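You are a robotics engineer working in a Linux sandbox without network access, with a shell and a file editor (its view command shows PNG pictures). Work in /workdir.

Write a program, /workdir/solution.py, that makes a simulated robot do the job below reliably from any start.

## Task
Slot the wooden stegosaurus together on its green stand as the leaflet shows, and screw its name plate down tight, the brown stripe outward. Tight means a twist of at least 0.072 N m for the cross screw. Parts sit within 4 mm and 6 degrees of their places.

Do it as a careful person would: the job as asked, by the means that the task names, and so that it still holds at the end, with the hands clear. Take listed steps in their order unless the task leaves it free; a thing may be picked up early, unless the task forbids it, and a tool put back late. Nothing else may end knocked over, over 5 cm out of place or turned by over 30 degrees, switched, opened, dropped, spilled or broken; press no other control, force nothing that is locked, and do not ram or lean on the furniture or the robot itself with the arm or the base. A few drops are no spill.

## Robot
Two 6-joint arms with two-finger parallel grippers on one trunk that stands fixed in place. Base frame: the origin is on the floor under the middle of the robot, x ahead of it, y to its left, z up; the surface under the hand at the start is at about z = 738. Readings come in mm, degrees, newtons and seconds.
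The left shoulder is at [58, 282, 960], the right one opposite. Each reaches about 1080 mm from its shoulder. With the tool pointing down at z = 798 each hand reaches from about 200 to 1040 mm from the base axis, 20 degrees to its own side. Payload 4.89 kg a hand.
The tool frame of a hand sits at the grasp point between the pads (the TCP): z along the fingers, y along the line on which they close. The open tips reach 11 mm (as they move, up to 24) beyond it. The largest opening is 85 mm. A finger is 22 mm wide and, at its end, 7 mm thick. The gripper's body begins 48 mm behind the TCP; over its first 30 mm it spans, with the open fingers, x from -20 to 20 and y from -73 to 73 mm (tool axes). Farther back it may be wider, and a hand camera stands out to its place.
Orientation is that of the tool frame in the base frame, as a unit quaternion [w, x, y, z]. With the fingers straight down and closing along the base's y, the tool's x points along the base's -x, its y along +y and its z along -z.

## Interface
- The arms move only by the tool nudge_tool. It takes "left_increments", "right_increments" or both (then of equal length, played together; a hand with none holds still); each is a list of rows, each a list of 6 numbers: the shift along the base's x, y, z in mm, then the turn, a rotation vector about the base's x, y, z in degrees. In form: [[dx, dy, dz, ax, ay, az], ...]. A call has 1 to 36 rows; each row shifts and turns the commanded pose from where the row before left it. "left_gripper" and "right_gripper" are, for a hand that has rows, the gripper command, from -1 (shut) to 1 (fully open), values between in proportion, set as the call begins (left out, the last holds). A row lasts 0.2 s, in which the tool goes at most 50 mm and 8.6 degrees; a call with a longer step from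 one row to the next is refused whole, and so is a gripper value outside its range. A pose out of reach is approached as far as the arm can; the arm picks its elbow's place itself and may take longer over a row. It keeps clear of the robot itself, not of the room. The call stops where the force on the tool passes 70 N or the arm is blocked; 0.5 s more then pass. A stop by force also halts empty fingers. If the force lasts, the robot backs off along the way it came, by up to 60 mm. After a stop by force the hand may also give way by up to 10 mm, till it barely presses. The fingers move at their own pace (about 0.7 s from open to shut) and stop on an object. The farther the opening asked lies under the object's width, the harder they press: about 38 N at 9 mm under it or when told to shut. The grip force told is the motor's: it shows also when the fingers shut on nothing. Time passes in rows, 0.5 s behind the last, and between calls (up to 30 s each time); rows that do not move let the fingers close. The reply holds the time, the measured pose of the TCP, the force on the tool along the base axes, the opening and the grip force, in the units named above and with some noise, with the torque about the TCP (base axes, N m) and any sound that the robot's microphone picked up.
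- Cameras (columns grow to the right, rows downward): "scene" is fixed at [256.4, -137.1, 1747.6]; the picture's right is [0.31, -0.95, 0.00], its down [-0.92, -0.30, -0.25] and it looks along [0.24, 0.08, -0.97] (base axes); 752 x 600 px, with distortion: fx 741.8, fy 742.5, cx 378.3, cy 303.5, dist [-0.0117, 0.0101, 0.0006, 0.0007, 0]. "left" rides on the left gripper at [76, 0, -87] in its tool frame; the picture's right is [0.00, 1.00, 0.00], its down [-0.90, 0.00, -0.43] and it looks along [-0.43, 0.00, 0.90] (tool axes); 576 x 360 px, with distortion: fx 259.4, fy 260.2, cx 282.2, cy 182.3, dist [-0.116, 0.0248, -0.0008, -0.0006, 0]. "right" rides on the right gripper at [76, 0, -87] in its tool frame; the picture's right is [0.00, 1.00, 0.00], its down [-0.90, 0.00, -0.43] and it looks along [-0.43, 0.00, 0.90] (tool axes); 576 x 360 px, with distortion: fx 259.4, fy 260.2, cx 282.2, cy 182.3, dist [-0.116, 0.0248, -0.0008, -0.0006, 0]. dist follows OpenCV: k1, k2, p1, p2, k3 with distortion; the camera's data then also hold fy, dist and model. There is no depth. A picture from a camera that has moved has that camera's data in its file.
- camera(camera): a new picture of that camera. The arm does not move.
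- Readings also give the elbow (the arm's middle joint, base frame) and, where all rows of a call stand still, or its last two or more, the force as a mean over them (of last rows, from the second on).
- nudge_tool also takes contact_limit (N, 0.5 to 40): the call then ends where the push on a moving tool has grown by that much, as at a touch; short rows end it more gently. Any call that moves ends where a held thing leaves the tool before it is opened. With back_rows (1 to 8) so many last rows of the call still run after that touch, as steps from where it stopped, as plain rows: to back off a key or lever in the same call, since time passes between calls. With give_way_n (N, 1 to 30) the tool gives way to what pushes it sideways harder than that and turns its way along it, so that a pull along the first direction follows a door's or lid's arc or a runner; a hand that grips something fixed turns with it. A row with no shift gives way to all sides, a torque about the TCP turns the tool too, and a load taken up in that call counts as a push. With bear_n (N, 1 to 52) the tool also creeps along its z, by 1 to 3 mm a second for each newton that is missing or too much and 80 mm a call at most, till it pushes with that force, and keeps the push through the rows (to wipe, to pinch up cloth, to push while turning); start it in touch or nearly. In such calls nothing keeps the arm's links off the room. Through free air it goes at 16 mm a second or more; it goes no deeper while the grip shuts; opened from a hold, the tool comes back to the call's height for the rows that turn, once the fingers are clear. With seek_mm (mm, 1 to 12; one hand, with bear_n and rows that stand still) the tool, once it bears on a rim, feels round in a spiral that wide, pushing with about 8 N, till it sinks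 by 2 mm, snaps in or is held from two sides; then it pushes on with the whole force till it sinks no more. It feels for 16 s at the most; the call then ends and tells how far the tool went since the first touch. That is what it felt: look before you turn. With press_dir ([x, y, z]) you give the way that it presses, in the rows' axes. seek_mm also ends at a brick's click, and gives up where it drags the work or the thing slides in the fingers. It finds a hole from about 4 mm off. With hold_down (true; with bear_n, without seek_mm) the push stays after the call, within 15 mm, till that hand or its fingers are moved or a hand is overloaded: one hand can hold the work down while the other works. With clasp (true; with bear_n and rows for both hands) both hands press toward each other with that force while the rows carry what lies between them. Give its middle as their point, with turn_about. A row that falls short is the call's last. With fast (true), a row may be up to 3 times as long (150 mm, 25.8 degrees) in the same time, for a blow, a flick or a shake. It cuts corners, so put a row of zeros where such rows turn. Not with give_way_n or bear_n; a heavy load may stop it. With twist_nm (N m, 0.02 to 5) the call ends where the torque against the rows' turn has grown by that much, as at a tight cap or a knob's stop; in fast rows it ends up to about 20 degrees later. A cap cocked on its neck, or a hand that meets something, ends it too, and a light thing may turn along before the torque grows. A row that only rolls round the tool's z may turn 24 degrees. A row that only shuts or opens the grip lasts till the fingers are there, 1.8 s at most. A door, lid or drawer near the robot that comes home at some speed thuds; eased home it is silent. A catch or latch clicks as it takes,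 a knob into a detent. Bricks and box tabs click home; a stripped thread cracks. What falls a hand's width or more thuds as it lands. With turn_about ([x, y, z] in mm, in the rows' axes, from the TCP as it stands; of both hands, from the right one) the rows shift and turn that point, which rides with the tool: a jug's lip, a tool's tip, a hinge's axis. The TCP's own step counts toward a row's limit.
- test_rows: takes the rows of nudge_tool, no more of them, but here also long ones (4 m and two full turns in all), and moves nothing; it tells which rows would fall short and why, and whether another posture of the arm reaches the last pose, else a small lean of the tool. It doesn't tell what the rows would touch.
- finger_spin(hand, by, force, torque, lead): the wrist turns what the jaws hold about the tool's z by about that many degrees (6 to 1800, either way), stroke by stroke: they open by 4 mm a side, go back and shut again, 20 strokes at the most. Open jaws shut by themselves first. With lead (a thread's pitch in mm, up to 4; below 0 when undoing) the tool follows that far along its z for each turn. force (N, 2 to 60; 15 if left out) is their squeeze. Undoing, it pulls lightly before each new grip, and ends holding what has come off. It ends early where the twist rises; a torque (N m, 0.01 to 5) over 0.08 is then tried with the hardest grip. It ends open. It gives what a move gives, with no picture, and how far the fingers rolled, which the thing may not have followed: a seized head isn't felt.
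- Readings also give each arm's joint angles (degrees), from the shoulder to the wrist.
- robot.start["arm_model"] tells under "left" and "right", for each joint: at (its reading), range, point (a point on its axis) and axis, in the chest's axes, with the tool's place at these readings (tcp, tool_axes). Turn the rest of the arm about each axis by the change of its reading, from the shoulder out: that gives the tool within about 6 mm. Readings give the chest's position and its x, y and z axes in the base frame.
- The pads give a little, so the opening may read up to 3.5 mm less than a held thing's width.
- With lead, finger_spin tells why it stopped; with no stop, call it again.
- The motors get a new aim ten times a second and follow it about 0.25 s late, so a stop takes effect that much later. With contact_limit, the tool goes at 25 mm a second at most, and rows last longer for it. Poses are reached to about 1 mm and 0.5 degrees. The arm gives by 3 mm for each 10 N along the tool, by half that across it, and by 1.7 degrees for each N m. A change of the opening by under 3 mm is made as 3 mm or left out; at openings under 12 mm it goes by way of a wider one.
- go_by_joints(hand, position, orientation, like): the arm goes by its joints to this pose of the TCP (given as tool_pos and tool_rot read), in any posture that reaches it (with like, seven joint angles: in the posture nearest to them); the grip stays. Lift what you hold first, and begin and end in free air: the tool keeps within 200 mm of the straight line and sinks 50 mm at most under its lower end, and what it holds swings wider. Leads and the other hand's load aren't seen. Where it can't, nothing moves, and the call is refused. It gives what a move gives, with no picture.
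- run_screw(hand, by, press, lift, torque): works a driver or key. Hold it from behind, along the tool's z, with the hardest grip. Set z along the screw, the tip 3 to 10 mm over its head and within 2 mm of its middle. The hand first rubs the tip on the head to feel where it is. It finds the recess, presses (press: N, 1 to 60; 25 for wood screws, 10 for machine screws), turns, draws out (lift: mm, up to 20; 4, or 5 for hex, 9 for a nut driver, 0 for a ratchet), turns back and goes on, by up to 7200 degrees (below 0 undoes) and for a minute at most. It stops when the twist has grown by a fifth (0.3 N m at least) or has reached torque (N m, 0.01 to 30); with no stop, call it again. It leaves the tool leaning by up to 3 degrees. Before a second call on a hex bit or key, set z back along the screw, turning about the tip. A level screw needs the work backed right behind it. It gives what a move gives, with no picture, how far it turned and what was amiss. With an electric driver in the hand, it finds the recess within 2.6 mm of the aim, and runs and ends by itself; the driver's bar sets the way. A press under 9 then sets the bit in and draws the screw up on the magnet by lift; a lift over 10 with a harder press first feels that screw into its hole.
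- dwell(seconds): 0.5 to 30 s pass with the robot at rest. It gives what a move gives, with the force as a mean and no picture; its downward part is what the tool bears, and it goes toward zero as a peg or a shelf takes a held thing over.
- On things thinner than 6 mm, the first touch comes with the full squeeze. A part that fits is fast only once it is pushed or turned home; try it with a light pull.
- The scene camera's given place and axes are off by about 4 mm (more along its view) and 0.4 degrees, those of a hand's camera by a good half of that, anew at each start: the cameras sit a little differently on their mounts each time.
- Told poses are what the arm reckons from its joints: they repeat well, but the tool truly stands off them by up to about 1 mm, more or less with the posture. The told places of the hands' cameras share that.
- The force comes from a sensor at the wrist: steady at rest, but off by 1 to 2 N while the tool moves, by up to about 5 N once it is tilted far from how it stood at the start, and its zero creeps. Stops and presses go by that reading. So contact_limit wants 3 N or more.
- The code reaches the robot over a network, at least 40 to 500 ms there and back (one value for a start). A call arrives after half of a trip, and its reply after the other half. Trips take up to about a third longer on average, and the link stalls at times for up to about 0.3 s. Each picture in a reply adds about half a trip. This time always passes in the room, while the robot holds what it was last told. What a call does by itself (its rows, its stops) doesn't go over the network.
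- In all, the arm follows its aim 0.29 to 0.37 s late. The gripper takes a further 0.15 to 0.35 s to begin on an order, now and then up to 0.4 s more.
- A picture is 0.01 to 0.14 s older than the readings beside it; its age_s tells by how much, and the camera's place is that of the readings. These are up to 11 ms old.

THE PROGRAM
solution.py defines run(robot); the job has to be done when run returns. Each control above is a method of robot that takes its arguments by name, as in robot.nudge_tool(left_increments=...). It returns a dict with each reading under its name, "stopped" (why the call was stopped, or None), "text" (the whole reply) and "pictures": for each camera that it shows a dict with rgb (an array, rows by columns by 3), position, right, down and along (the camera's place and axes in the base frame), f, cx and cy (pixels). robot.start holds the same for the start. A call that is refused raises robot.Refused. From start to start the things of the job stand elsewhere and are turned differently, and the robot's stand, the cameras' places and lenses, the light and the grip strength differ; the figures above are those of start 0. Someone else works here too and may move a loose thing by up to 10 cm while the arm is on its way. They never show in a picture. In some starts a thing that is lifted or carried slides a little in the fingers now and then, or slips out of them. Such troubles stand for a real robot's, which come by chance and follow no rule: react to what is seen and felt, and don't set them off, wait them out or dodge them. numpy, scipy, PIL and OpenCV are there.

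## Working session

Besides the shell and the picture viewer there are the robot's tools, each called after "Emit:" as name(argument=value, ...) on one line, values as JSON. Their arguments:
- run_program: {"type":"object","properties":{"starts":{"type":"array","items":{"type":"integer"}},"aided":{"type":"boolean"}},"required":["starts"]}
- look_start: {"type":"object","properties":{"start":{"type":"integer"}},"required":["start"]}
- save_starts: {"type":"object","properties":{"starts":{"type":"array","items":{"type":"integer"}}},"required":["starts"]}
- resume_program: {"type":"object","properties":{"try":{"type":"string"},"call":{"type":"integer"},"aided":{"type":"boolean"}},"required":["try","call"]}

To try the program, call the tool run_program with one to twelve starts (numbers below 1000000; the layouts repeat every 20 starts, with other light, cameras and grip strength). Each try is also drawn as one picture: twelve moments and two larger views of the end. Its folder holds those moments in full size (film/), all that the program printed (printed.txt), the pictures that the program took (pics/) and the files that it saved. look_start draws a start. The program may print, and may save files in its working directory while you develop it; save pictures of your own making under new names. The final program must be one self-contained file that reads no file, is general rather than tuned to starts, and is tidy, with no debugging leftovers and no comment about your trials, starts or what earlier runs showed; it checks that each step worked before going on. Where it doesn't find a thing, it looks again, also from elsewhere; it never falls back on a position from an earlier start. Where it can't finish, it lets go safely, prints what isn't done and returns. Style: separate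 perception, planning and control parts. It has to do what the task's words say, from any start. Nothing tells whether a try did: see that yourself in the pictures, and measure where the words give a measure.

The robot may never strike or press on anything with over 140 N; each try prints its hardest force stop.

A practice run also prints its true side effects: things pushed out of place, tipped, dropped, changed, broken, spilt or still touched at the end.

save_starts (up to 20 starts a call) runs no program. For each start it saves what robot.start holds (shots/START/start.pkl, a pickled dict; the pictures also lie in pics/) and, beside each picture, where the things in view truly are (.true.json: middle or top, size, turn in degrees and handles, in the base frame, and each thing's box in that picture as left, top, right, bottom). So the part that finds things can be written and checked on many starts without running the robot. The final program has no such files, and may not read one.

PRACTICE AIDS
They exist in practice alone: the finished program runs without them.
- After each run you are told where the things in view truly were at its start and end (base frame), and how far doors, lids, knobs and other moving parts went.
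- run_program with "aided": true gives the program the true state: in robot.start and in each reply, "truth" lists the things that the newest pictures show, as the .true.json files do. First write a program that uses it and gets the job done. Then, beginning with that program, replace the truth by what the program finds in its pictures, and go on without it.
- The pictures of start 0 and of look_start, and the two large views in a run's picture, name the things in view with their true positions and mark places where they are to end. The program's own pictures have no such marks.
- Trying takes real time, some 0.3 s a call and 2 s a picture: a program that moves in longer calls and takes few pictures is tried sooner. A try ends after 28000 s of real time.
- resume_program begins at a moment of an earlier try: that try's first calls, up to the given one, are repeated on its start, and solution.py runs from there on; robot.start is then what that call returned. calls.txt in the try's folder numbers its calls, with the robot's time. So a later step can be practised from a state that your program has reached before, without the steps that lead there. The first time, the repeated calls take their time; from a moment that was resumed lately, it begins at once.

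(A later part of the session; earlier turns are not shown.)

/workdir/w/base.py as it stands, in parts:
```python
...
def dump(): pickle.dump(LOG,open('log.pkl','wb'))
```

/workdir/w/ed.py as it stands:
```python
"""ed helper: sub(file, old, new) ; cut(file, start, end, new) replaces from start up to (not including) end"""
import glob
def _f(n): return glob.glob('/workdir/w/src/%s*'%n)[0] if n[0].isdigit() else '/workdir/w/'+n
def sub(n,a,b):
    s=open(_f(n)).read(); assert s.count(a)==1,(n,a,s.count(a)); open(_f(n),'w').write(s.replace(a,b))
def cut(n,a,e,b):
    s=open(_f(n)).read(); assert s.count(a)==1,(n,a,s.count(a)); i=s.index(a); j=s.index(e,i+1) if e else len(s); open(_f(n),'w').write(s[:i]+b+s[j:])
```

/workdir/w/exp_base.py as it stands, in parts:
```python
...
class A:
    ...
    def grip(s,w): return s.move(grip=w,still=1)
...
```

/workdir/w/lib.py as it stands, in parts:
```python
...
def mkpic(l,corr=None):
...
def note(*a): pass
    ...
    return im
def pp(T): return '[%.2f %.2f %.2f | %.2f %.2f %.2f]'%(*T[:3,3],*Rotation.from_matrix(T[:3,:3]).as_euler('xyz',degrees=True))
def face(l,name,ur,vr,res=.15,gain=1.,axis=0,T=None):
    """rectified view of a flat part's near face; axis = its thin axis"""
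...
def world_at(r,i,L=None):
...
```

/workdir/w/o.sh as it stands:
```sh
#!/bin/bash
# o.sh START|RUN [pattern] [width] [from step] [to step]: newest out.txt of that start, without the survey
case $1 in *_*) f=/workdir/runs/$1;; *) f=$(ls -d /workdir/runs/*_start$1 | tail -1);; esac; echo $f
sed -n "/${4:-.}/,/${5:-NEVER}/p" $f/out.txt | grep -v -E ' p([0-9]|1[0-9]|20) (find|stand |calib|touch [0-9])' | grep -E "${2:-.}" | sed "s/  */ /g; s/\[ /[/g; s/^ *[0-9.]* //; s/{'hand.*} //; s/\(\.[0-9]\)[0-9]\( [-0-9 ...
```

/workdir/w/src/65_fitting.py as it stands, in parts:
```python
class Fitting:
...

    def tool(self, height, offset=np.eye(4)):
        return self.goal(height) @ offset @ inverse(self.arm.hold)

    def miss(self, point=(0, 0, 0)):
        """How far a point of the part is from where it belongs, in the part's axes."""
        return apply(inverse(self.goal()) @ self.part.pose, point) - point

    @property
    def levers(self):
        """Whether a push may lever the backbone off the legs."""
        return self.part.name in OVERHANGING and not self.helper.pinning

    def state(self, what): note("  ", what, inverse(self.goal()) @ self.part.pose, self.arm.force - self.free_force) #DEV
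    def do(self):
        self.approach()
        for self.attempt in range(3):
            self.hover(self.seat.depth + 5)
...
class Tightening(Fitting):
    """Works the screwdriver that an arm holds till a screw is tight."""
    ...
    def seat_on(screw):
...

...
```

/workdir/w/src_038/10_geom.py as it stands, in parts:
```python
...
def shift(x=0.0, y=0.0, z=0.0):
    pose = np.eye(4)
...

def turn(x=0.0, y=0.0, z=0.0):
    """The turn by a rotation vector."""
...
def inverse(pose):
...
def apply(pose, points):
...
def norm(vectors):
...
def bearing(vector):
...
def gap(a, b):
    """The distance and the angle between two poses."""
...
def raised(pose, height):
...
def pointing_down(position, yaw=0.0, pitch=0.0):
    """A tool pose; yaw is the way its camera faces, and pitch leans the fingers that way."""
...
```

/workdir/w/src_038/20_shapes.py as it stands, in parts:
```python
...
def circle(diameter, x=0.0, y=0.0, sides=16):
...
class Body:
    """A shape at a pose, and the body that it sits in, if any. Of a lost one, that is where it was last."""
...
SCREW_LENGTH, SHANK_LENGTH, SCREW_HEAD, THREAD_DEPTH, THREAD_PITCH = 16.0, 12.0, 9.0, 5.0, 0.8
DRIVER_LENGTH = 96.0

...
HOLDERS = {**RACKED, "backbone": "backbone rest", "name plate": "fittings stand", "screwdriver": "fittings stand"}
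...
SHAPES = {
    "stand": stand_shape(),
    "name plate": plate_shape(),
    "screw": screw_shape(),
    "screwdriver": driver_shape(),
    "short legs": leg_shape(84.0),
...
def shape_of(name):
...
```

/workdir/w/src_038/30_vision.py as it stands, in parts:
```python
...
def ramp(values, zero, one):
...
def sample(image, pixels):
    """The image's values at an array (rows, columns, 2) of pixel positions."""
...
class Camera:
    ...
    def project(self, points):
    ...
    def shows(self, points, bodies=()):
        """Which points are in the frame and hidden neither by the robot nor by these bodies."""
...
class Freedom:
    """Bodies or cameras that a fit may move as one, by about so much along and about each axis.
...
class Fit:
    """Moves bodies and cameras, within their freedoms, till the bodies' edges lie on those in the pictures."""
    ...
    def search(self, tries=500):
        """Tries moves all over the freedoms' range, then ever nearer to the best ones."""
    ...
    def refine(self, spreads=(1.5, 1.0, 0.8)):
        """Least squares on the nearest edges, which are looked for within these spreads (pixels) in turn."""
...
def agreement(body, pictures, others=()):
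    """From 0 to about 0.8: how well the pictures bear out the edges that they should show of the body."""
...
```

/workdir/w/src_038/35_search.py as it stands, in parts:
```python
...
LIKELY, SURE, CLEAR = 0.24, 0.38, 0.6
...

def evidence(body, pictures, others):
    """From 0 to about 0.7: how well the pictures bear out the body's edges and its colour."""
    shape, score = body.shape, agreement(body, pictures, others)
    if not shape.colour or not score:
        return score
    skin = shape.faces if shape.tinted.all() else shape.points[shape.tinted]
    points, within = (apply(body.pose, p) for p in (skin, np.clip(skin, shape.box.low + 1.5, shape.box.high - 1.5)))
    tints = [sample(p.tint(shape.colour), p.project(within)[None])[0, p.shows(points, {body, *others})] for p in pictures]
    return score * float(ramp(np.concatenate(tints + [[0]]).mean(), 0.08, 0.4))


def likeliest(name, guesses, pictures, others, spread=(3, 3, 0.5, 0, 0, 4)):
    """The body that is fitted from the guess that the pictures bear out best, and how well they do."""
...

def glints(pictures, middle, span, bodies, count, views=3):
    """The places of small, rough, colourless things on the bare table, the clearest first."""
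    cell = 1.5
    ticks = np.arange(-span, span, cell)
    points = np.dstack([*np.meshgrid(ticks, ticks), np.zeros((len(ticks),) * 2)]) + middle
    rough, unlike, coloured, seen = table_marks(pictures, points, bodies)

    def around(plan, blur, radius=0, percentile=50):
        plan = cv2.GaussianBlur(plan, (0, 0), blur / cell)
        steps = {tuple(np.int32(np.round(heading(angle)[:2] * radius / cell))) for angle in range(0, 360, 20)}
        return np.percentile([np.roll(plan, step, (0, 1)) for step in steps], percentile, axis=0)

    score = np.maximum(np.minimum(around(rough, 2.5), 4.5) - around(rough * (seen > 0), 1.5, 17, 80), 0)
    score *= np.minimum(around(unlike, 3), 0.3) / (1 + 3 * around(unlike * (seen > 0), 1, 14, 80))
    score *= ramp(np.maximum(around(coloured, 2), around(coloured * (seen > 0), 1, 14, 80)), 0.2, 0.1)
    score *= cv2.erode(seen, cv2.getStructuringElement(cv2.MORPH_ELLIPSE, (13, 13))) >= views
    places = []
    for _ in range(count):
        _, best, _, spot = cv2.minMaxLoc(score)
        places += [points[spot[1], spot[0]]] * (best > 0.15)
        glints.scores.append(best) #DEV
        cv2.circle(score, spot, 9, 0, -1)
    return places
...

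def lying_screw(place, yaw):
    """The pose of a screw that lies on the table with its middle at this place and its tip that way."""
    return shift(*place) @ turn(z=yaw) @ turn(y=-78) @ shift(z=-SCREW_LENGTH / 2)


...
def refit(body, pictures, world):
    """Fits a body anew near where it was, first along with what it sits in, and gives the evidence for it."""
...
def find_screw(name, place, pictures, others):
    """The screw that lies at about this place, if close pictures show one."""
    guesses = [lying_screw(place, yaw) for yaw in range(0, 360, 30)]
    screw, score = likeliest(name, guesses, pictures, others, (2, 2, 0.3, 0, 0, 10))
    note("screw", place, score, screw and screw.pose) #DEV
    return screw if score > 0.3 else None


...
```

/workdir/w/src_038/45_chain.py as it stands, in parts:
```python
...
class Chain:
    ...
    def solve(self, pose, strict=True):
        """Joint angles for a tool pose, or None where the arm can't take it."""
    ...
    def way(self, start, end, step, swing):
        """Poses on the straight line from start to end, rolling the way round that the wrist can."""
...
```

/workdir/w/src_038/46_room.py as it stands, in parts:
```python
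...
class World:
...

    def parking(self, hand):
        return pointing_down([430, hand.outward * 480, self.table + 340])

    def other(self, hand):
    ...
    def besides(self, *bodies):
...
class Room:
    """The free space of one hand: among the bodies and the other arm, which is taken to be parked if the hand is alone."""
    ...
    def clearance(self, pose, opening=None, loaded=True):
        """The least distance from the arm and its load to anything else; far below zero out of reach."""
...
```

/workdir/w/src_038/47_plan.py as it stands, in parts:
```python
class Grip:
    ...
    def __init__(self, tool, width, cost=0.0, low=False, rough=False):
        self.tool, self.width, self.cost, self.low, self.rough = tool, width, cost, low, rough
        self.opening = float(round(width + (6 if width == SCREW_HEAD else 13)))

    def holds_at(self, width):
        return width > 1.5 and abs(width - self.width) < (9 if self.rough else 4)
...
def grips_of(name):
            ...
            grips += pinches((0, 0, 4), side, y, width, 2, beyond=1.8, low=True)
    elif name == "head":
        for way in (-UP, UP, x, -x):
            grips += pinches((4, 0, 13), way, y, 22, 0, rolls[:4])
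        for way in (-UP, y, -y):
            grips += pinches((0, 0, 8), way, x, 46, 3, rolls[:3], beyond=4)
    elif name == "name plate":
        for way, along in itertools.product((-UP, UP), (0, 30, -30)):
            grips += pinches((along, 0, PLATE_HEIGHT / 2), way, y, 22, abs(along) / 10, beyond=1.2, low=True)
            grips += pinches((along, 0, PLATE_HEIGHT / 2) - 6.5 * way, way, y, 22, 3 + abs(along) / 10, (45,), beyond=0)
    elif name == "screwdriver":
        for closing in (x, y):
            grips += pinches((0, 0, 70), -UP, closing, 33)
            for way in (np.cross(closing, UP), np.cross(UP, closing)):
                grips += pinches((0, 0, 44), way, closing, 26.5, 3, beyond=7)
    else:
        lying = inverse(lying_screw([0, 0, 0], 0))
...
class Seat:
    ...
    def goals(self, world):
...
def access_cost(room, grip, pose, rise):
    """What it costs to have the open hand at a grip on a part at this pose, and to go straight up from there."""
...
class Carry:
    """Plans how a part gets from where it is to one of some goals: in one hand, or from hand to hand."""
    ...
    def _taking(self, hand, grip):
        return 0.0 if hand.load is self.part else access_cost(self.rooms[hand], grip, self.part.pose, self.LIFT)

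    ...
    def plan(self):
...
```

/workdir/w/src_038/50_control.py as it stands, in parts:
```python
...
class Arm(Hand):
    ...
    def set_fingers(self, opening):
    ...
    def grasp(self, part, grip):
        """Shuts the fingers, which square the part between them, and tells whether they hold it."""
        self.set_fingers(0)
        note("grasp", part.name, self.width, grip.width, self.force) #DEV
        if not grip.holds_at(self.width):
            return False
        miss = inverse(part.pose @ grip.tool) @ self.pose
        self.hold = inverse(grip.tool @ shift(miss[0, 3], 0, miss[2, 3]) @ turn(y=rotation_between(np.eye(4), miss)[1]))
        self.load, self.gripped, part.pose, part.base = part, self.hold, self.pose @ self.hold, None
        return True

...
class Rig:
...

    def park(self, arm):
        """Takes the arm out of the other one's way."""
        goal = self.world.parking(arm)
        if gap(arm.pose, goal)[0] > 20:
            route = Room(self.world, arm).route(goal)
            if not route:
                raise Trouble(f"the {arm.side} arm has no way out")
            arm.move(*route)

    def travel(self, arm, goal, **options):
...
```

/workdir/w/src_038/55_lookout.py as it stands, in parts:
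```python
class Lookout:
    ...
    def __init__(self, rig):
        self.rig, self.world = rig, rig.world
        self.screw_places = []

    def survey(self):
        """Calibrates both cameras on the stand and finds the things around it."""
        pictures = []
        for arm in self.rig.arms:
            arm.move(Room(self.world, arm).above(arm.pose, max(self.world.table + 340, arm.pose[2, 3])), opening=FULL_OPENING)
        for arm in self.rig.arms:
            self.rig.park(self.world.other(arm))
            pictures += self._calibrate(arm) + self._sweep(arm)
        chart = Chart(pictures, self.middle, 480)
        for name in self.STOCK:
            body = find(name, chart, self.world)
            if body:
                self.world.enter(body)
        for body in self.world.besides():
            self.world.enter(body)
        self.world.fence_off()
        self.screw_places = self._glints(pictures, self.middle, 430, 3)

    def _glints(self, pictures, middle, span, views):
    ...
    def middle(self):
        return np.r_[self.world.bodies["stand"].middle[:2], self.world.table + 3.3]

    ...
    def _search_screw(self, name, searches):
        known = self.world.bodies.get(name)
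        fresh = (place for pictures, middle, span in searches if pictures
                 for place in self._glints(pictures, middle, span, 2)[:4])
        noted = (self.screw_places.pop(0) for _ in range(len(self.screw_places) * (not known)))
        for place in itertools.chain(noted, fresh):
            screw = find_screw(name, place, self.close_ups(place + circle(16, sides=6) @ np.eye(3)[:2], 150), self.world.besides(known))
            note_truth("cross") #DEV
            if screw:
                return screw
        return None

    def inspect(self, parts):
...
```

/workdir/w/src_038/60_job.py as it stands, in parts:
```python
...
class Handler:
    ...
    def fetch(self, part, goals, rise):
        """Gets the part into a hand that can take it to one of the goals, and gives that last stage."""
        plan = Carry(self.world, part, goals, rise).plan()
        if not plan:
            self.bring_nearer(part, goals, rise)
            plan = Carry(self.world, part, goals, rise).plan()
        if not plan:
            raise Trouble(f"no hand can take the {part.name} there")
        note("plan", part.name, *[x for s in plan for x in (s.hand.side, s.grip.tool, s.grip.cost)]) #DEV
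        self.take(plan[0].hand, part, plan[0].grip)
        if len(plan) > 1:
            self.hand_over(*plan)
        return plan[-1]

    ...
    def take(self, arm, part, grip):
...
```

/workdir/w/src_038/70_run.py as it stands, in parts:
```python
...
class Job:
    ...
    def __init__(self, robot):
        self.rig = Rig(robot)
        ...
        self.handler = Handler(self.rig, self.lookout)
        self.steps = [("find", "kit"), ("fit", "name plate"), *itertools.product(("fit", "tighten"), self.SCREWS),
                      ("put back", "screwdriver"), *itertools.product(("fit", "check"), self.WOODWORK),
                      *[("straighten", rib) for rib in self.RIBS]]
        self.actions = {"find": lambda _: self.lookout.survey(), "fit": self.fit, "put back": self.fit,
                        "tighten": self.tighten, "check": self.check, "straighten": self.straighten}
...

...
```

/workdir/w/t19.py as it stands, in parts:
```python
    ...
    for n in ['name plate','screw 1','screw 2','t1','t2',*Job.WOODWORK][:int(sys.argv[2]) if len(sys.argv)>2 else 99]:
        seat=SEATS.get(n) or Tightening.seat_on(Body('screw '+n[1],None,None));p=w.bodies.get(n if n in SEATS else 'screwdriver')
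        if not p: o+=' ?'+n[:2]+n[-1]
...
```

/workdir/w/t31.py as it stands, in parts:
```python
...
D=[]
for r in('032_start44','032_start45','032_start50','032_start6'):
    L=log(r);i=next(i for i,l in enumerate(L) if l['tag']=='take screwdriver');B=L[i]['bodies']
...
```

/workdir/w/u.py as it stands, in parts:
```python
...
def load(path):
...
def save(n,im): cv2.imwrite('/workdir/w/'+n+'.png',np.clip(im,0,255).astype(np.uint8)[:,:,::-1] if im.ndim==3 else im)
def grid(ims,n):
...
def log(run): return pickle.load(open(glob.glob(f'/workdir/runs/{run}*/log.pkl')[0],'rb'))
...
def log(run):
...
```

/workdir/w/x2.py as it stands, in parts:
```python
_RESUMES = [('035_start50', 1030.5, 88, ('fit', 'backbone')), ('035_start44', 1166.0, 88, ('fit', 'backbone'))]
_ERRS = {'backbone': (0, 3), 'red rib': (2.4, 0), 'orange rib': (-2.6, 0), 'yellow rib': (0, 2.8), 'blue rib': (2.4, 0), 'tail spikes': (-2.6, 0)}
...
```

```bash
cd /workdir/w; cat > t36.py <<'E'
from lib import *
import os
D=pickle.load(open('screws.pkl','rb'))
if 'pose' not in D[0]:
    for d in D:
        ps=[mkpic(l) for l in d['ls']];l=d['ls'][-1]
        B=[Body(n,shape_of(n),T) for n,T in l['bodies'].items() if not n.startswith('screw')]
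        b,s=likeliest('screw 1',[lying_screw(d['place'],y) for y in range(0,360,30)],ps,B,(2,2,.3,0,0,10));d['pose']=b and b.pose;d['score']=s
    pickle.dump(D,open('screws.pkl','wb'))
R=[]
for i,d in enumerate(D):
    if d['pose'] is None: continue
    ps=[mkpic(l) for l in d['ls']];l=d['ls'][-1];b=Body('screw 1',SHAPES['screw'],d['pose'])
    B=[Body(n,shape_of(n),T) for n,T in l['bodies'].items() if not n.startswith('screw')]
    t=np.arange(-24,24.1,.5);X,Y=np.meshgrid(t,t);P=apply(shift(*b.middle)@turn(z=bearing(-b.pose[:3,2])),np.dstack([X,Y,0*X]))
    ins=(abs(X)<8)&(abs(Y)<np.where(X<-3,4.5,2.5));r=np.hypot(X/16,Y/13);ring=(r>1)&(r<1.3)
    f=[]
    for p in ps:
        if p.shows(b.cloud,B).mean()<.7: continue
        rgb=sample(p.rgb,p.project(P));g=np.log(rgb.mean(2)+20)
        G=lambda a,s:cv2.GaussianBlur(a,(0,0),s/.5)
        e=G(np.abs(G(g,.7)-G(g,2.5)),1.)
        gy,gx=np.gradient(G(g,.7));a,c,bb=G(gx*gx,2),G(gy*gy,2),G(gx*gy,2);me=np.sqrt(np.maximum((a+c)/2-np.hypot((a-c)/2,bb),0))
        vis=p.shows(P[ring],B) 
        if vis.mean()<.3: continue
        col=G(np.ptp(G(rgb,1),axis=2)/(rgb.max(2)+15),.5)
        f.append((e[ins].mean(),np.percentile(e[ring][vis],80),me[ins].mean(),np.percentile(me[ring][vis],80),col[ins].mean()))
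    if len(f)<2: print('few',i,d['true'] is not None,end=';');continue
    f=np.array(f);q1=f[:,0]/(f[:,1]+.02);q2=f[:,2]/(f[:,3]+.01)
    R.append((d['true'] is not None,i,d['score'],q1.min(),q2.min(),np.exp(np.log(q1).mean()),np.exp(np.log(q2).mean()),f[:,4].mean(),np.exp(np.log(q1*q2).mean()/2)*d['score']))
R=np.array(R);T=R[R[:,0]==1];F=R[R[:,0]==0];print()
for k,n in enumerate('score q1min q2min q1gm q2gm col prod'.split(),2):
    o=np.argsort(T[:,k])[:7];u=np.argsort(-F[:,k])[:7]
    print(n,'true',T[o,k],T[o,1].astype(int),'med %.2f max %.2f'%(np.median(T[:,k]),T[:,k].max()),'false',F[u,k],F[u,1].astype(int))
E
python t36.py
```

```text
few 76 False;few 79 False;few 80 False;few 240 False;few 241 False;
score true [0.15 0.2  0.21 0.21 0.24 0.25 0.25] [223 250 235 245 228 239 244] med 0.32 max 0.47 false [0.28 0.28 0.27 0.27 0.26 0.25 0.25] [168 184 203 170 221 200 128]
q1min true [0.08 0.7  0.81 0.83 0.92 0.95 0.99] [ 72 239 243 237 223 152 245] med 2.01 max 4.47 false [1.86 1.7  1.61 1.5  1.49 1.44 1.39] [ 78 161 177 192  23  30  68]
q2min true [0.08 0.97 1.   1.   1.01 1.07 1.36] [ 72 239 237 245 250 243 223] med 2.39 max 3.83 false [2.27 2.08 1.42 1.35 1.32 1.28 1.27] [ 96 221  97 177  10  53 192]
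q1gm true [1.16 1.33 1.41 1.42 1.62 1.66 1.66] [ 72 245 250 223  73 237 239] med 2.91 max 5.16 false [2.16 2.08 2.03 1.98 1.73 1.68 1.54] [ 78 177 161 192  23  86  30]
q2gm true [1.11 1.18 1.41 1.43 1.75 1.76 1.82] [ 72 245 250 223 237 235 239] med 2.86 max 4.08 false [2.46 2.26 1.95 1.66 1.59 1.56 1.56] [ 96 221  97  53  10  30  68]
col true [0.02 0.02 0.02 0.02 0.02 0.02 0.02] [223 250 110 252 227 100 231] med 0.03 max 0.06 false [0.26 0.22 0.22 0.22 0.21 0.2  0.2 ] [195  29 158 187 160 175 190]
prod true [0.21 0.26 0.28 0.36 0.38 0.43 0.48] [223 245 250 235  72 239 244] med 0.96 max 2.00 false [0.41 0.37 0.32 0.31 0.3  0.3  0.28] [221  96  53  97  30  10  23]
```

```bash
cd /workdir/w; cat src/45_chain.py | sed -n 5,70p; cat t19.py; python - <<'E'
from lib import *
w=world_at('039_start62',53);d=w.bodies['screwdriver'];s=Tightening.seat_on(w.bodies['screw 1'])
c=Carry(w,d,s.goals(w),s.rise)
for h in w.hands:
    for g in grips_of('screwdriver')[:4]:
        t=d.pose@g.tool
        print(h.side,pp(t),'%.2f %.2f'%(c.taking(h,g),c.putting(h,g)[0]),[round(c.rooms[h].clearance(raised(t,z),g.opening,False)) for z in(2,40,100)],h.chain.solve(t,strict=False))
E
```

```text
# ======================================================================================
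class Chain:
    """The joints of one arm, kept in the posture that it starts in."""

    def __init__(self, model, chest):
        self.used = [i for i, axis in enumerate(model["axis"]) if norm(axis) > 0.5]
        self.rest = np.array(model["at"], float)[self.used]
        self.limits = np.array(model["range"], float)[self.used] + [5, -5]
        self.limits[2, 1], self.limits[4] = 152, (25, 150)
        self.points = apply(chest, np.array(model["point"])[self.used])
        self.axes = unit(np.array(model["axis"])[self.used]) @ chest[:3, :3].T
        self.rest_tool = chest @ frame(model["tcp"], model["tool_axes"][2], model["tool_axes"][1])

    def forward(self, joints):
        """The tool's pose, and a point on and the direction of each joint's axis."""
        motion, points, axes = np.eye(4), [], []
        for point, axis, angle in zip(self.points, self.axes, joints - self.rest):
            points.append(apply(motion, point))
            axes.append(motion[:3, :3] @ axis)
            step = turn(*axis * angle)
            step[:3, 3] = point - step[:3, :3] @ point
            motion = motion @ step
        return motion @ self.rest_tool, np.array(points), np.array(axes)

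    def solve(self, pose, strict=True):
        """Joint angles for a tool pose, or None where the arm can't take it."""
        joints = self.rest.copy()
        for _ in range(40):
            tool, points, axes = self.forward(joints)
            miss = np.r_[(pose[:3, 3] - tool[:3, 3]) / 300, np.cross(tool[:3, 2], pose[:3, 2])]
            if norm(miss) < 1e-4:
                break
            swing = axes[:5] - np.outer(axes[:5] @ tool[:3, 2], tool[:3, 2])
            slope = np.c_[np.cross(axes[:5], tool[:3, 3] - points[:5]) / 300, swing].T
            step = np.linalg.solve(slope.T @ slope + 1e-4 * np.eye(5), slope.T @ miss)
            joints[:5] += np.degrees(step) * min(1.0, 0.5 / np.abs(step).max())
        roll = np.arctan2(np.cross(tool[:3, 0], pose[:3, 0]) @ axes[5], tool[:3, 0] @ pose[:3, 0])
        joints[5] = (joints[5] + np.degrees(roll) + 180) % 360 - 180
        within = np.all(joints >= self.limits[:, 0]) and np.all(joints <= self.limits[:, 1])
        return joints if not strict or (within and norm(miss) < 1e-3) else None

    def way(self, start, end, step, swing):
        """Poses on the straight line from start to end, rolling the way round that the wrist can."""
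        distance, angle = gap(start, end)
        first, last = self.solve(start, False), self.solve(end, False)
        if angle < 25 and abs(first[5] - last[5]) < 120:
            count = int(max(1, np.ceil(distance / step), np.ceil(angle / swing)))
            return [blend(start, end, (i + 1) / count) for i in range(count)]
        errors = [inverse(self.forward(joints)[0]) @ pose for joints, pose in ((first, start), (last, end))]
        count = int(max(np.ceil(distance / step), np.ceil(angle / swing), 1))
        while True:
            poses = []
            for share in np.linspace(0, 1, count + 1):
                pose = self.forward(first + share * (last - first))[0] @ blend(*errors, share)
                pose[:3, 3] = start[:3, 3] + share * (end[:3, 3] - start[:3, 3])
                poses.append(pose)
            widest = max(gap(a, b)[1] for a, b in zip(poses, poses[1:]))
            if widest <= swing:
                return poses[1:]
            count = int(np.ceil(count * widest / swing))

from lib import *
import sys,time
def world_of(s):
    st=pickle.load(open('../shots/%d/start.pkl'%s,'rb'));T=[]
    for f in glob.glob('../shots/%d/pics/*.true.json'%s):
        j=json.load(open(f));T+=[t for t in (j if isinstance(j,list) else j['things']) if 'centre' in t]
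    B=true_bodies([dict(truth=T)]);w=World([Hand(h,st) for h in('left','right')])
    if 'stand' not in B: return None,T
    w.table=B['stand'].pose[2,3]-16
    for n,b in B.items():
        if n.startswith('screw '): b.pose=lying_screw([*b.pose[:2,3],w.table+3.3],bearing(b.pose[:3,0]))
        w.bodies[n]=b
    for b in w.besides(): w.enter(b)
    w.fence_off();return w,T
if __name__=='__main__':
  for s in eval(sys.argv[1]):
    w,T=world_of(s);t=time.time()
    if not w: print(s,'no stand');continue
    o='%d stand %s'%(s,np.int32(w.bodies['stand'].middle[:2]))
    for n in ['name plate','screw 1','screw 2','t1','t2',*Job.WOODWORK][:int(sys.argv[2]) if len(sys.argv)>2 else 99]:
        seat=SEATS.get(n) or Tightening.seat_on(Body('screw '+n[1],None,None));p=w.bodies.get(n if n in SEATS else 'screwdriver')
        if not p: o+=' ?'+n[:2]+n[-1]
        else:
            pl=Carry(w,p,seat.goals(w),seat.rise).plan()
            if pl: o+=' '+''.join(x.hand.side[0] for x in pl)+('%d'%round(pl[-1].grip.cost) if pl[-1].grip.cost>1.5 else '')
            else: o+=' [%s %s %s]'%(n,np.int32(p.middle[:2]),'stop' if stopover(w,p,seat.goals(w),seat.rise) else 'tow' if n=='backbone' and towing(w,p.root) else 'NO')
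        if n in SEATS:
            p=w.bodies.setdefault(n,Body(n,shape_of(n),None));p.pose=seat.goals(w)[0];p.base=w.bodies[seat.base]
            if n in Job.WOODWORK and p and pl:
                a=pl[-1].hand;b=w.other(a);a.bound=pl[-1].pose@pl[-1].grip.tool;a.pose=raised(a.bound,seat.depth+5 if n in OVERHANGING else 12);a.opening=5.;b.opening=0.;b.pose=w.parking(b)
                room=Room(w,b);o+='('+n[:2]+':'
                for k in ANCHORS.get(n,('stand',)):
                    q=next((q for e,q in itertools.islice(pressing_ways(room,w.bodies[k]),40) if room.route(e)),None)
                    if q is None: o+='-'
                    else: o+='%s%d'%(k[0],(inverse(w.bodies['stand'].pose)@q@shift(z=24))[0,3]);break
                o+=')';a.bound=None
    print(o,'%.0fs'%(time.time()-t),flush=True)
left [343.18 -380.16 822.64 | 180.00 0.00 -169.59] 0.70 0.02 [21, 19, -12] [ 61.43  58.8   48.33 107.12  90.    71.87]
left [343.18 -380.16 822.64 | 180.00 0.00 10.41] 0.88 0.02 [21, 19, -12] [  61.43   58.8    48.33  107.12   90.   -108.13]
left [343.18 -380.16 822.64 | -180.00 0.00 -79.59] 1.88 0.02 [21, 19, -12] [ 61.43  58.8   48.33 107.12  90.   161.87]
left [343.18 -380.16 822.64 | 180.00 0.00 100.41] 0.43 0.02 [21, 19, -12] [ 61.43  58.8   48.33 107.12  90.   -18.13]
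right [343.18 -380.16 822.64 | 180.00 0.00 -169.59] inf 0.09 [-1000, 28, 28] [-19.92 -11.57 154.19 142.63  90.   -30.35]
right [343.18 -380.16 822.64 | 180.00 0.00 10.41] inf 0.09 [-1000, 28, 28] [-19.92 -11.57 154.19 142.63  90.   149.65]
right [343.18 -380.16 822.64 | -180.00 0.00 -79.59] inf 0.09 [-1000, 28, 28] [ -19.92  -11.57  154.19  142.63   90.   -120.35]
right [343.18 -380.16 822.64 | 180.00 0.00 100.41] inf 0.09 [-1000, 28, 28] [-19.92 -11.57 154.19 142.63  90.    59.65]
```

```bash
cd /workdir/w; python - <<'E'
from ed import *
# screw evidence, blots
sub('35','''def evidence(body, pictures, others):
    """From 0 to about 0.7: how well the pictures bear out the body's edges and its colour."""
    shape, score = body.shape, agreement(body, pictures, others)
''','''def prominence(screw, pictures, others):
    """About 1.5 where a lying screw stands out from its surround as rough and grey; well below 1 at other things."""
    def blurred(plan, width):
        return cv2.GaussianBlur(plan, (0, 0), 2 * width)

    x, y = np.meshgrid(*[np.arange(-24, 24, 0.5)] * 2)
    points = apply(shift(*screw.middle) @ turn(z=bearing(screw.pose[:3, 2])), np.dstack([x, y, 0 * x]))
    inside, ring = (np.abs(x) < 8) & (np.abs(y) < np.where(x > 3, 4.5, 2.5)), np.abs(np.hypot(x / 16, y / 13) - 1.15) < 0.15
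    ratios = []
    for picture in pictures:
        open_ring = picture.shows(points[ring], others)
        if open_ring.mean() > 0.3 and picture.shows(points[inside], others).mean() > 0.7:
            rgb = sample(picture.rgb, picture.project(points))
            grey, coloured = np.log(rgb.mean(2) + 20), np.ptp(blurred(rgb, 1), axis=2) / (rgb.max(2) + 15)
            dy, dx = np.gradient(blurred(grey, 0.7))
            xx, yy, xy = blurred(dx * dx, 2), blurred(dy * dy, 2), blurred(dx * dy, 2)
            corners = np.sqrt(np.maximum(2 * (xx + yy) - np.hypot(2 * (xx - yy), 4 * xy), 0))
            detail = blurred(np.abs(blurred(grey, 0.7) - blurred(grey, 2.5)), 1)
            rough = np.prod([plan[inside].mean() / (np.percentile(plan[ring][open_ring], 70) + 0.02) for plan in (corners, detail)])
            ratios.append(np.sqrt(rough) * ramp(coloured[inside].mean() - 0.7 * np.percentile(coloured[ring][open_ring], 30), 0.16, 0.08))
    return float(np.median(ratios)) / 2 if ratios else 0.0


def evidence(body, pictures, others):
    """From 0 to about 0.7: how well the pictures bear out the body's edges and its colour."""
    shape, score = body.shape, agreement(body, pictures, others)
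    if shape is SHAPES["screw"] and abs(body.pose[2, 2]) < 0.3:
        return score * min(1.5, prominence(body, pictures, [other for other in others if other is not body]))
''')
sub('35',"return screw if score > 0.3 else None","return screw if score > LIKELY else None")
sub('35','''def glints(pictures, middle, span, bodies, count, views=3):
    """The places of small, rough, colourless things on the bare table, the clearest first."""''','''def glints(pictures, middle, span, bodies, thorough):
    """The places of small, rough, colourless things on the bare table, the clearest first."""''')
cut('35',"    score *= cv2.erode(seen, cv2.getStr","def lying_screw",'''    views, margin = (2, 5) if thorough else (3, 13)
    return peaks(score * (cv2.erode(seen, cv2.getStructuringElement(cv2.MORPH_ELLIPSE, (margin, margin))) >= views), points, 0.15)


def peaks(score, points, least):
    """The points of a grid at which a score has its highest peaks."""
    places = []
    while len(places) < 12 and score.max() > least:
        column, row = cv2.minMaxLoc(score)[3]
        places.append(points[row, column])
        cv2.circle(score, (column, row), 9, 0, -1)
    return places


def blots(pictures, body, bodies):
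    """The places of small grey things on the broad tops of a coloured body."""
    places = []
    for block in (block for block in body.shape.blocks if (block.high - block.low)[:2].min() > 30):
        x, y = np.meshgrid(*[np.arange(low + 3, high - 3, 1.5) for low, high in zip(block.low[:2], block.high[:2])])
        points = apply(body.pose @ block.pose, np.dstack([x, y, np.full_like(x, block.high[2] + LYING_HEIGHT)]))
        votes, seen = np.zeros(x.shape), np.full(x.shape, 0.5)
        for picture in pictures:
            shown = picture.shows(points.reshape(-1, 3), bodies).reshape(x.shape)
            if shown.sum() > 100:
                rgb = sample(picture.rgb, picture.project(points))
                grey, coloured = rgb.mean(2), np.ptp(rgb, axis=2) / (rgb.max(2) + 15)
                votes += shown * ramp(coloured / (np.median(coloured[shown]) + 0.01), 0.7, 0.4) * ramp(grey / (np.median(grey[shown]) + 1), 0.25, 0.5)
                seen += shown
        score = np.float32(votes / seen)
        places += peaks(cv2.GaussianBlur(score, (0, 0), 1.5) - cv2.GaussianBlur(score, (0, 0), 6), points, 0.25)
    return places


''')
sub('20',"DRIVER_LENGTH = 96.0","LYING_HEIGHT, DRIVER_LENGTH = 3.3, 96.0")
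cut('55',"        self.screw_places = self._glints(","    @property\n    def middle",'''        self.screw_places = self._screw_places(pictures, self.middle, 430, thorough=False)

    def _screw_places(self, pictures, middle, span, thorough=True):
        """Where screws may lie: on the table or, in a thorough search, on the things that stand on it."""
        bodies = [body for body in self.world.besides() if not body.lost]
        places = [place for body in bodies if thorough and body.name in ("stand", *HOLDERS.values())
                  for place in blots(pictures, body, bodies)[:2]] + glints(pictures, middle, min(span, 430), bodies, thorough)
        places = [place for place in places if np.all(np.abs(apply(inverse(self.world.bench), place)[:2]) < (330, 430))]
        return sorted(places, key=lambda place: sum(norm(place - other) < 15 for other in self.examined))

''')
sub('55',"self.screw_places = []","self.screw_places, self.examined = [], []")
sub('55',"self.world.table + 3.3]","self.world.table + LYING_HEIGHT]")
sub('55',"self._glints(pictures, middle, span, 2)[:4])","self._screw_places(pictures, middle, span)[:5])")
sub('55','''            if screw:
                return screw
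''','''            if screw:
                return screw
            self.examined.append(place)
''')
sub('70','''[("find", "kit"), ("fit", "name plate"), *itertools.product(("fit", "tighten"), self.SCREWS),''','''[("survey", "kit"), ("fit", "name plate"), *itertools.product(("find", "fit", "tighten"), self.SCREWS),''')
sub('70','''{"find": lambda _: self.lookout.survey(), "fit": self.fit, "put back": self.fit,''','''{"survey": lambda _: self.lookout.survey(), "find": self.lookout.locate, "fit": self.fit, "put back": self.fit,''')
# parking farther out
sub('46','''    def parking(self, hand):
        return pointing_down([430, hand.outward * 480, self.table + 340])''','''    def parking(self, hand, far=False):
        x, y, height = (330, 720, 380) if far else (430, 480, 340)
        return pointing_down([x, hand.outward * y, self.table + height])''')
sub('50','''    def park(self, arm):
        """Takes the arm out of the other one's way."""
        goal = self.world.parking(arm)
        if gap(arm.pose, goal)[0] > 20:''','''    def park(self, arm, far=False):
        """Takes the arm out of the other one's way."""
        goal = self.world.parking(arm, far)
        if gap(arm.pose, goal)[0] > 20 and gap(arm.pose, self.world.parking(arm, far=True))[0] > 20:''')
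sub('50','''        if not route:
            self.park(self.world.other(arm))
            route = Room(self.world, arm).route(goal)
''','''        for far in (False, True):
            if not route:
                self.park(self.world.other(arm), far)
                route = Room(self.world, arm).route(goal)
''')
# grips that were tried cost more
sub('47','''        self.opening = float(round(width + (6 if width == SCREW_HEAD else 13)))
''','''        self.opening = float(round(width + (6 if width == SCREW_HEAD else 13)))
        self.tried_by = []
''')
sub('47','''        return 0.0 if hand.load is self.part else access_cost(self.rooms[hand], grip, self.part.pose, self.LIFT)''','''        if hand.load is self.part:
            return 0.0
        return access_cost(self.rooms[hand], grip, self.part.pose, self.LIFT) + 0.7 * grip.tried_by.count(hand) ** 2''')
sub('60','''        self.take(plan[0].hand, part, plan[0].grip)
''','''        plan[0].grip.tried_by.append(plan[0].hand)
        self.take(plan[0].hand, part, plan[0].grip)
''')
# plate
sub('47',"22, abs(along) / 10, beyond=1.2, low=True)","22, abs(along) / 10, beyond=2.2, low=True)")
sub('50','''        self.set_fingers(0)
        note("grasp"''','''        if grip.low and grip.width > 15:
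            self.set_fingers(grip.width - 2)
        self.set_fingers(0)
        note("grasp"''')
E
cat > t37.py <<'E'
from lib import *
D=pickle.load(open('screws.pkl','rb'));R=[]
for i,d in enumerate(D):
    if d['r']=='039_start69' and d['p']>64: continue
    ps=[mkpic(l) for l in d['ls']];l=d['ls'][-1]
    B=[Body(n,shape_of(n),T) for n,T in l['bodies'].items() if not n.startswith('screw')]
    b,s=likeliest('screw 1',[lying_screw(d['place'],y) for y in range(0,360,30)],ps,B,(2,2,.3,0,0,10))
    R.append((d['true'] is not None,s,i,gap(b.pose,d['pose'])[1] if b and d['pose'] is not None else 0))
R=np.array(R);T=R[R[:,0]==1];F=R[R[:,0]==0]
print('true',T[np.argsort(T[:,1])][:12,1:].T,np.sort(T[:,3])[-5:]);print('false',F[np.argsort(-F[:,1])][:12,1:3].T)
L=log('039_start61');w=world_at('039_start61',57,L);w.bodies['screw 2'].lost=True
B=[b for b in w.besides() if not b.lost];ps=[mkpic(l) for l in L[55:58]]
for P,n in ((ps,'close'),([mkpic(l) for l in L[70:80]],'sweep')):
  for b in B:
    if b.name in ('stand',*HOLDERS.values()): print(n,b.name,np.round(blots(P,b,B)).tolist())
b,s=likeliest('screw 1',[lying_screw([535,-13,762],y) for y in range(0,360,30)],ps,B,(2,2,.3,0,0,10));print(s,pp(b.pose),prominence(b,ps,B))
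for r in glob.glob('/workdir/runs/039*'):
    L=log(r.split('/')[-1])
    for i,l in enumerate(L[:-1]):
        if l['tag'].startswith('take screw '):
            w=world_at(r.split('/')[-1],i,L);print(r[-2:],'%.2f'%refit(w.bodies[l['tag'][5:]],[mkpic(l)],w),end='; ')
E
python t37.py; for s in 60 64; do ./o.sh $s "" 125 "STEP fit tail" "STEP fit head" | grep -v -E "> nudge|rub [-2-9]|TRUTH" | head -$((s==60?24:16)); done
```

```text
true [[  0.13   0.35   0.35   0.37   0.39   0.39   0.4    0.41   0.41   0.41   0.42   0.42]
 [223.   227.   228.   231.   217.   225.   110.   142.   112.   121.   133.    73.  ]
 [  0.     0.     0.     0.     0.     0.     0.     0.     0.     0.     0.     0.  ]] [0.   0.   0.   2.19 3.15]
false [[  0.26   0.2    0.19   0.19   0.18   0.18   0.17   0.17   0.16   0.16   0.16   0.15]
 [ 98.   213.    96.    53.    78.   212.    83.   192.   176.   218.   193.    80.  ]]
close stand [[534.0, -17.0, 762.0], [592.0, 166.0, 762.0], [499.0, -39.0, 762.0], [614.0, -26.0, 762.0]]
close backbone rest []
close long rack []
close short rack [[635.0, -179.0, 760.0], [565.0, -197.0, 760.0]]
close fittings stand [[376.0, 116.0, 750.0], [381.0, 96.0, 750.0]]
sweep stand [[536.0, -17.0, 762.0], [614.0, -26.0, 762.0], [592.0, 166.0, 762.0]]
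sweep backbone rest []
sweep long rack [[464.0, 309.0, 760.0]]
sweep short rack []
sweep fittings stand []
0.544883740978336 [534.01 -4.29 760.33 | -0.00 -78.00 90.23] 1.6303484439849854
63 0.59; 63 0.54; 69 0.40; 69 0.43; 69 0.25; 64 0.39; 64 0.69; 62 0.50; 62 0.64; 62 0.39; 61 0.49; 61 0.67; 61 0.36; 61 0.74; 60 0.26; 60 0.45; 60 0.34; 60 0.45; /workdir/runs/039_start60
c968 p342 STEP fit tail spikes
c968 p342 plan tail spikes right [0.0 19.0 54.4 | 180.0 0.0 -90.0] 0.83
c971 p343 hover tail spikes 0.71 [508.6 -370.5 741.8 | -0.0 -0.1 -21.7] [0.6 -0.2 -0.0 | -0.0 -0.1 0.2]
c974 p343 grasp tail spikes 4.7 5.00 [-0.6 1. 0.4]
c980 p345 sighted [0.0 0.5 1.2 | 1.3 0.0 0.0] [0.5 0.5 0.4 0.5 0.4 0.5] [-0.2 -0.0 0.5 | 0.1 0.1 -0.0]
c983 p347 sighted [-0.1 0.2 -0.8 | 0.1 -0.0 -0.0] [0.5 0.5 0.4 0.5 0.4 0.5] [-0.2 -0.0 0.6 | 0.1 0.1 0.0]
c990 p348 bear orange rib left [-5.8 -1.0 109.4 | -168.5 -0.0 100.1] [0.2 -0.7 -11.5] [-1.4 0.2 17.3]
c991 p349 swayed [-0.0 0.0 0.0 | -0.0 0.0 -0.0] [0.3 0.2 0.0 | -0.0 0.0 -0.0]
c995 p349 lined 3 [-0.5 -0.1 26.5 | -0.0 0.1 -0.2] [0.3 0.6 0.5]
c996 p349 tap [-0.6 -0.1 12.3 | -0.0 0.1 -0.2] [0.1 -0.1 1.2]
c997 p350 sighted [0.1 -1.2 -0.5 | -1.0 0.0 0.1] [0.6 0.4 0.4] [-0.7 -0.3 0.1 | -0.4 0.1 -0.1]
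c998 p350 sidled -0.0 [6, -6] [0.3 -0.0 13.5 | -0.6 0.2 0.0] [-1.8 1.5 -0.7]
c1000 p351 sighted [-0.0 -0.8 0.2 | -3.0 -0.0 -0.0] [0.6 0.5 0.4] [1.7 0.0 0.9 | -0.7 -0.1 0.1]
c1000 p351 pushed [0.4 -1.3 11.9 | -3.3 0.6 -0.2] [0.3 -0.1 0.4]
c1002 p351 sidled 1.5 [6, -6] [0.6 0.9 12.8 | -3.4 0.8 0.1] [-0.8 0.6 -1.2]
c1004 p352 sighted [-0.0 -1.3 0.7 | -2.1 -0.1 -0.0] [0.6 0.5 0.4] [1.8 0.5 0.8 | -0.0 -0.2 0.3]
c1004 p352 pushed [0.3 -1.3 12.0 | -5.9 0.4 -0.3] [0.2 -0.3 1.1]
c1005 p352 rub 1 [0.2 -1.0 11.7 | -6.0 0.3 -0.3] [-2. -1.4 7. ]
c1017 p352 rub 1 [-1.9 -0.8 10.4 | -6.0 0.6 -0.8] [0.5 1.6 6.7]
c1018 p352 rub 0 [-0.9 -0.9 10.6 | -6.1 0.9 -0.8] [0.5 3.5 8.6]
c1028 p352 eased [1.2 -0.3 9.6 | -6.1 0.7 -0.7] [0.8 1.6 6.7]
c1029 p353 sighted [-0.2 -3.5 2.9 | -6.4 0.1 -0.0] [0.6 0.4 0.4] [0.0 -0.5 -0.0 | -0.6 0.1 -0.1]
c1030 p353 sidled -1.5 [6, -6] [-0.0 -1.7 14.4 | -11.8 0.1 -0.4] [0. 0.3 -0.6]
/workdir/runs/039_start64
c544 p152 STEP fit tail spikes
c544 p152 plan tail spikes right [0.0 19.0 54.4 | 180.0 0.0 -90.0] 0.83
c547 p153 hover tail spikes 0.65 [416.9 -236.9 733.9 | -0.0 -0.0 -12.0] [0.7 -0.1 -0.0 | -0.0 -0.0 0.2]
c550 p153 grasp tail spikes 4.8 5.00 [-0.5 1.8 1.5]
c556 p155 sighted [0.3 1.3 -0.6 | 0.3 -0.0 0.0] [0.5 0.7 0.5 0.7 0.5 0.7] [0.9 -0.1 0.1 | -0.4 -0.1 0.0]
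c559 p157 sighted [0.0 -0.2 -0.3 | 0.0 0.0 0.0] [0.5 0.6 0.5 0.6 0.4 0.7] [1.0 0.0 0.5 | -0.3 -0.1 0.0]
c566 p158 bear orange rib left [5.7 0.5 109.4 | -167.9 0.6 -83.8] [0.1 -0.5 -10.9 ] [-0.7 -0.5 17.3]
c567 p159 swayed [0.0 -0.0 0.0 | -0.0 0.0 -0.0] [0.5 0.2 -0.0 | -0.0 0.0 -0.0]
c572 p159 lined 4 [-0.2 0.2 26.7 | 0.3 -0.1 0.0] [0.4 -0.2 0.2]
c573 p159 tap [-0.0 1.2 10.8 | 0.3 -0.1 0.0] [1.7 0.3 0.7]
c574 p160 sighted [-0.2 -0.4 1.4 | -0.6 0.0 0.0] [0.6 0.5 0.5] [-0.4 -0.5 0.1 | -0.8 0.0 -0.1]
c576 p160 sidled 0.0 [6, -6] [-0.1 -0.4 13.3 | 0.1 -0.4 0.1] [3. -1.8 -1.4]
c578 p161 sighted [0.0 -1.2 1.4 | -2.3 -0.0 -0.0] [0.6 0.5 0.5] [-0.4 -0.8 0.0 | -1.1 0.2 -0.4]
c578 p161 pushed [-0.0 -0.3 9.2 | -2.0 -0.4 0.4] [1.3 -0.5 4.3]
c579 p161 pressed [-0.0 -0.0 3.1 | -1.8 -0.4 0.3] [1.3 -1.1 1.2]
```

```bash
cd /workdir/w; python - <<'E'
from ed import *
sub('35',"return float(np.median(ratios)) / 2 if","return float(np.median(ratios)) / 1.5 if")
sub('35',"min(1.5, prominence","min(2.0, prominence")
sub('35','"""About 1.5 where','"""About 2 where')
sub('35',"return screw if score > LIKELY else None","return screw if score > SURE else None")
E
sed -n '/^def notch/,/^def head_shape/p;/^SHAPES/,/^}/p' src/20_shapes.py; python - <<'E'
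from lib import *
D=pickle.load(open('screws.pkl','rb'));print(D[223]['place'],D[223]['true']['centre'])
L=log('039_start60')
save('a',grid([face(L[346],'tail spikes',(-36,36),(-30,55),.18,1.3),face(L[349],'tail spikes',(-36,36),(-30,55),.18,1.3,T=L[350]['bodies']['tail spikes']),face(L[353],'tail spikes',(-36,36),(-30,55),.18,1.3)],3))
E
```

```text
def notch(mouth, depth):
    """One side of a notch, from its mouth to its end."""
    half = NOTCH_WIDTH / 2
    return [(half + 1.2, mouth), (half, mouth + np.sign(depth) * 2.5), (half, mouth + depth)]


def flat_part(colour, half_outline):
    return Shape(colour).prism(mirrored(half_outline), -BOARD / 2, BOARD / 2, ACROSS).done()


def leg_shape(height):
    return flat_part("ply", [(0, height - 28), (8, height - 32), (13, 30), (13, 0), (27, 0), (27, 16), (24, 30),
                             (27, height - 24), (22, height - 7), (12, height), *notch(height, -NOTCH_DEPTH)])


def rib_shape(colour, half, arch, height):
    waist = arch + 23
    return flat_part(colour, [(3, height), (15, waist + 0.4 * (height - waist)), (9, waist), (0.58 * half, arch + 17),
                              (half - 3, arch + 3), (half, 0.55 * arch), (half, 0), (half - 9, 0),
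                              (half - 12, 0.7 * arch), (7, arch), *notch(arch, NOTCH_DEPTH)])


BACK_LINE = {-121: 22.5, -110: 26, -90: 42, -64: 59, -32: 72.7, 0: 79, 32: 79.6, 64: 72.5, 96: 59.3, 130: 44.6, 162: 31}
BELLY_LINE = {-135: 0, -110: 2.5, -90: 8, -64: 15.6, -32: 27.5, 0: 33.5, 32: 34.5, 64: 32.4, 96: 25, 130: 16.6, 162: 22}
NECK_X, NECK_TOP, SOCKET_X, SOCKET_DEPTH = -128.0, 41.0, 11.5, 10.0


def backbone_shape():
    def notched(line, places, depth):
        outline = []
        for x, z in line.items():
            if x not in places:
                outline.append((x, z))
                continue
            for side in (-1, 1):
                rim = np.interp(x + side * 3.5, list(line), list(line.values()))
                wall = notch(rim, z + depth - rim)[::-side]
                outline += [(x + side * offset, height) for offset, height in wall]
        return outline

    neck = [(NECK_X - 7, NECK_TOP - 1), (NECK_X - 6, NECK_TOP), (NECK_X + 6, NECK_TOP), (NECK_X + 7, NECK_TOP - 1)]
    back = notched(BACK_LINE, (-32, 0, 32, 96, 130), -NOTCH_DEPTH)
    belly = notched(BELLY_LINE, (-64, 64), NOTCH_DEPTH)
    return Shape("ply", 3.0).prism(neck + back + belly[::-1], -BOARD / 2, BOARD / 2, ALONG).done()


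def head_shape():
SHAPES = {
    "stand": stand_shape(),
    "name plate": plate_shape(),
    "screw": screw_shape(),
    "screwdriver": driver_shape(),
    "short legs": leg_shape(84.0),
    "tall legs": leg_shape(100.8),
    "backbone": backbone_shape(),
    "red rib": rib_shape("red", 26, 30, 78),
    "orange rib": rib_shape("orange", 29, 40, 98),
    "yellow rib": rib_shape("yellow", 29, 35, 89),
    "blue rib": rib_shape("blue", 22, 18, 64),
    "tail spikes": flat_part("purple", [(0, 24), (6, 24.5), (22.5, 48), (27, 46), (15, 17), (14, 0), *notch(0, NOTCH_DEPTH)]),
    "head": head_shape(),
    **{name: rack_shape(len(parts)) for name, parts in RACKS.items()},
    "backbone rest": rest_shape(),
    "fittings stand": fittings_shape(),
    "leaflet": leaflet_shape(),
}
[ 682.87 -302.35  733.37] [687.0, -309.0, 734.0]
```

View /workdir/w/a.png

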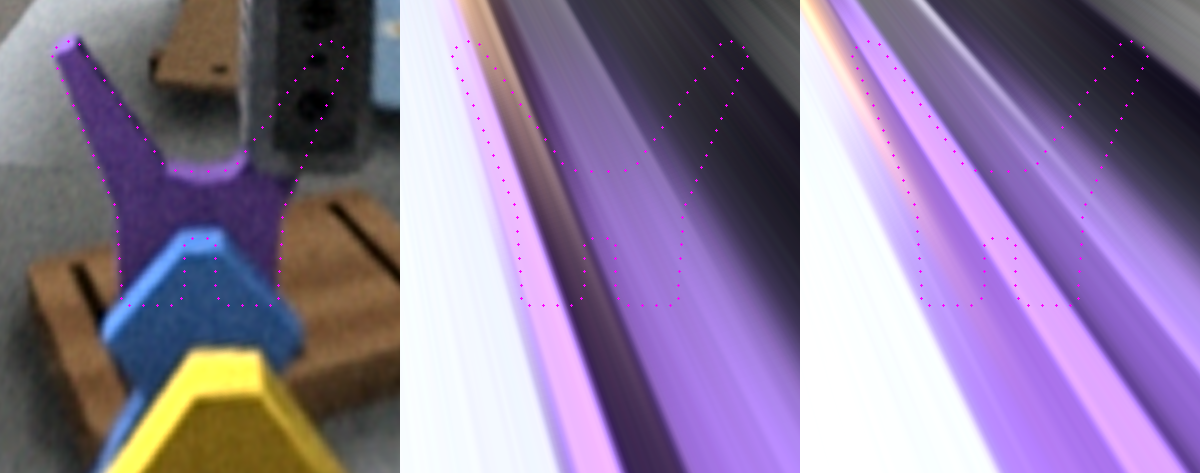

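```bash
cd /workdir/w; python - <<'E'
from lib import *
ims=[]
for r in ('039_start60','039_start63','039_start64','035_start45','032_start6','035_start50','032_start45'):
    L=log(r)
    I=[i for i,l in enumerate(L[:-1]) if l['tag']=='put tail spikes' and l['h'] not in l['loads'] and l['loads']]
    for i in I[:1]:
        w=world_at(r,i,L);b=w.bodies['tail spikes'];p=mkpic(L[i]);T0=b.pose
        Fit([b],[p],[Freedom([b],(0,2,2,3,0,0),shift(z=20))],w.besides()).search().refine()
        im=face(L[i],'tail spikes',(-22,22),(-8,34),.16,1.5,T=b.pose);cv2.putText(im,r[9:],(2,12),0,.5,(255,255,0),1);ims.append(im)
    del L
save('a',grid(ims,4))
E
```

```text
(no output)
```

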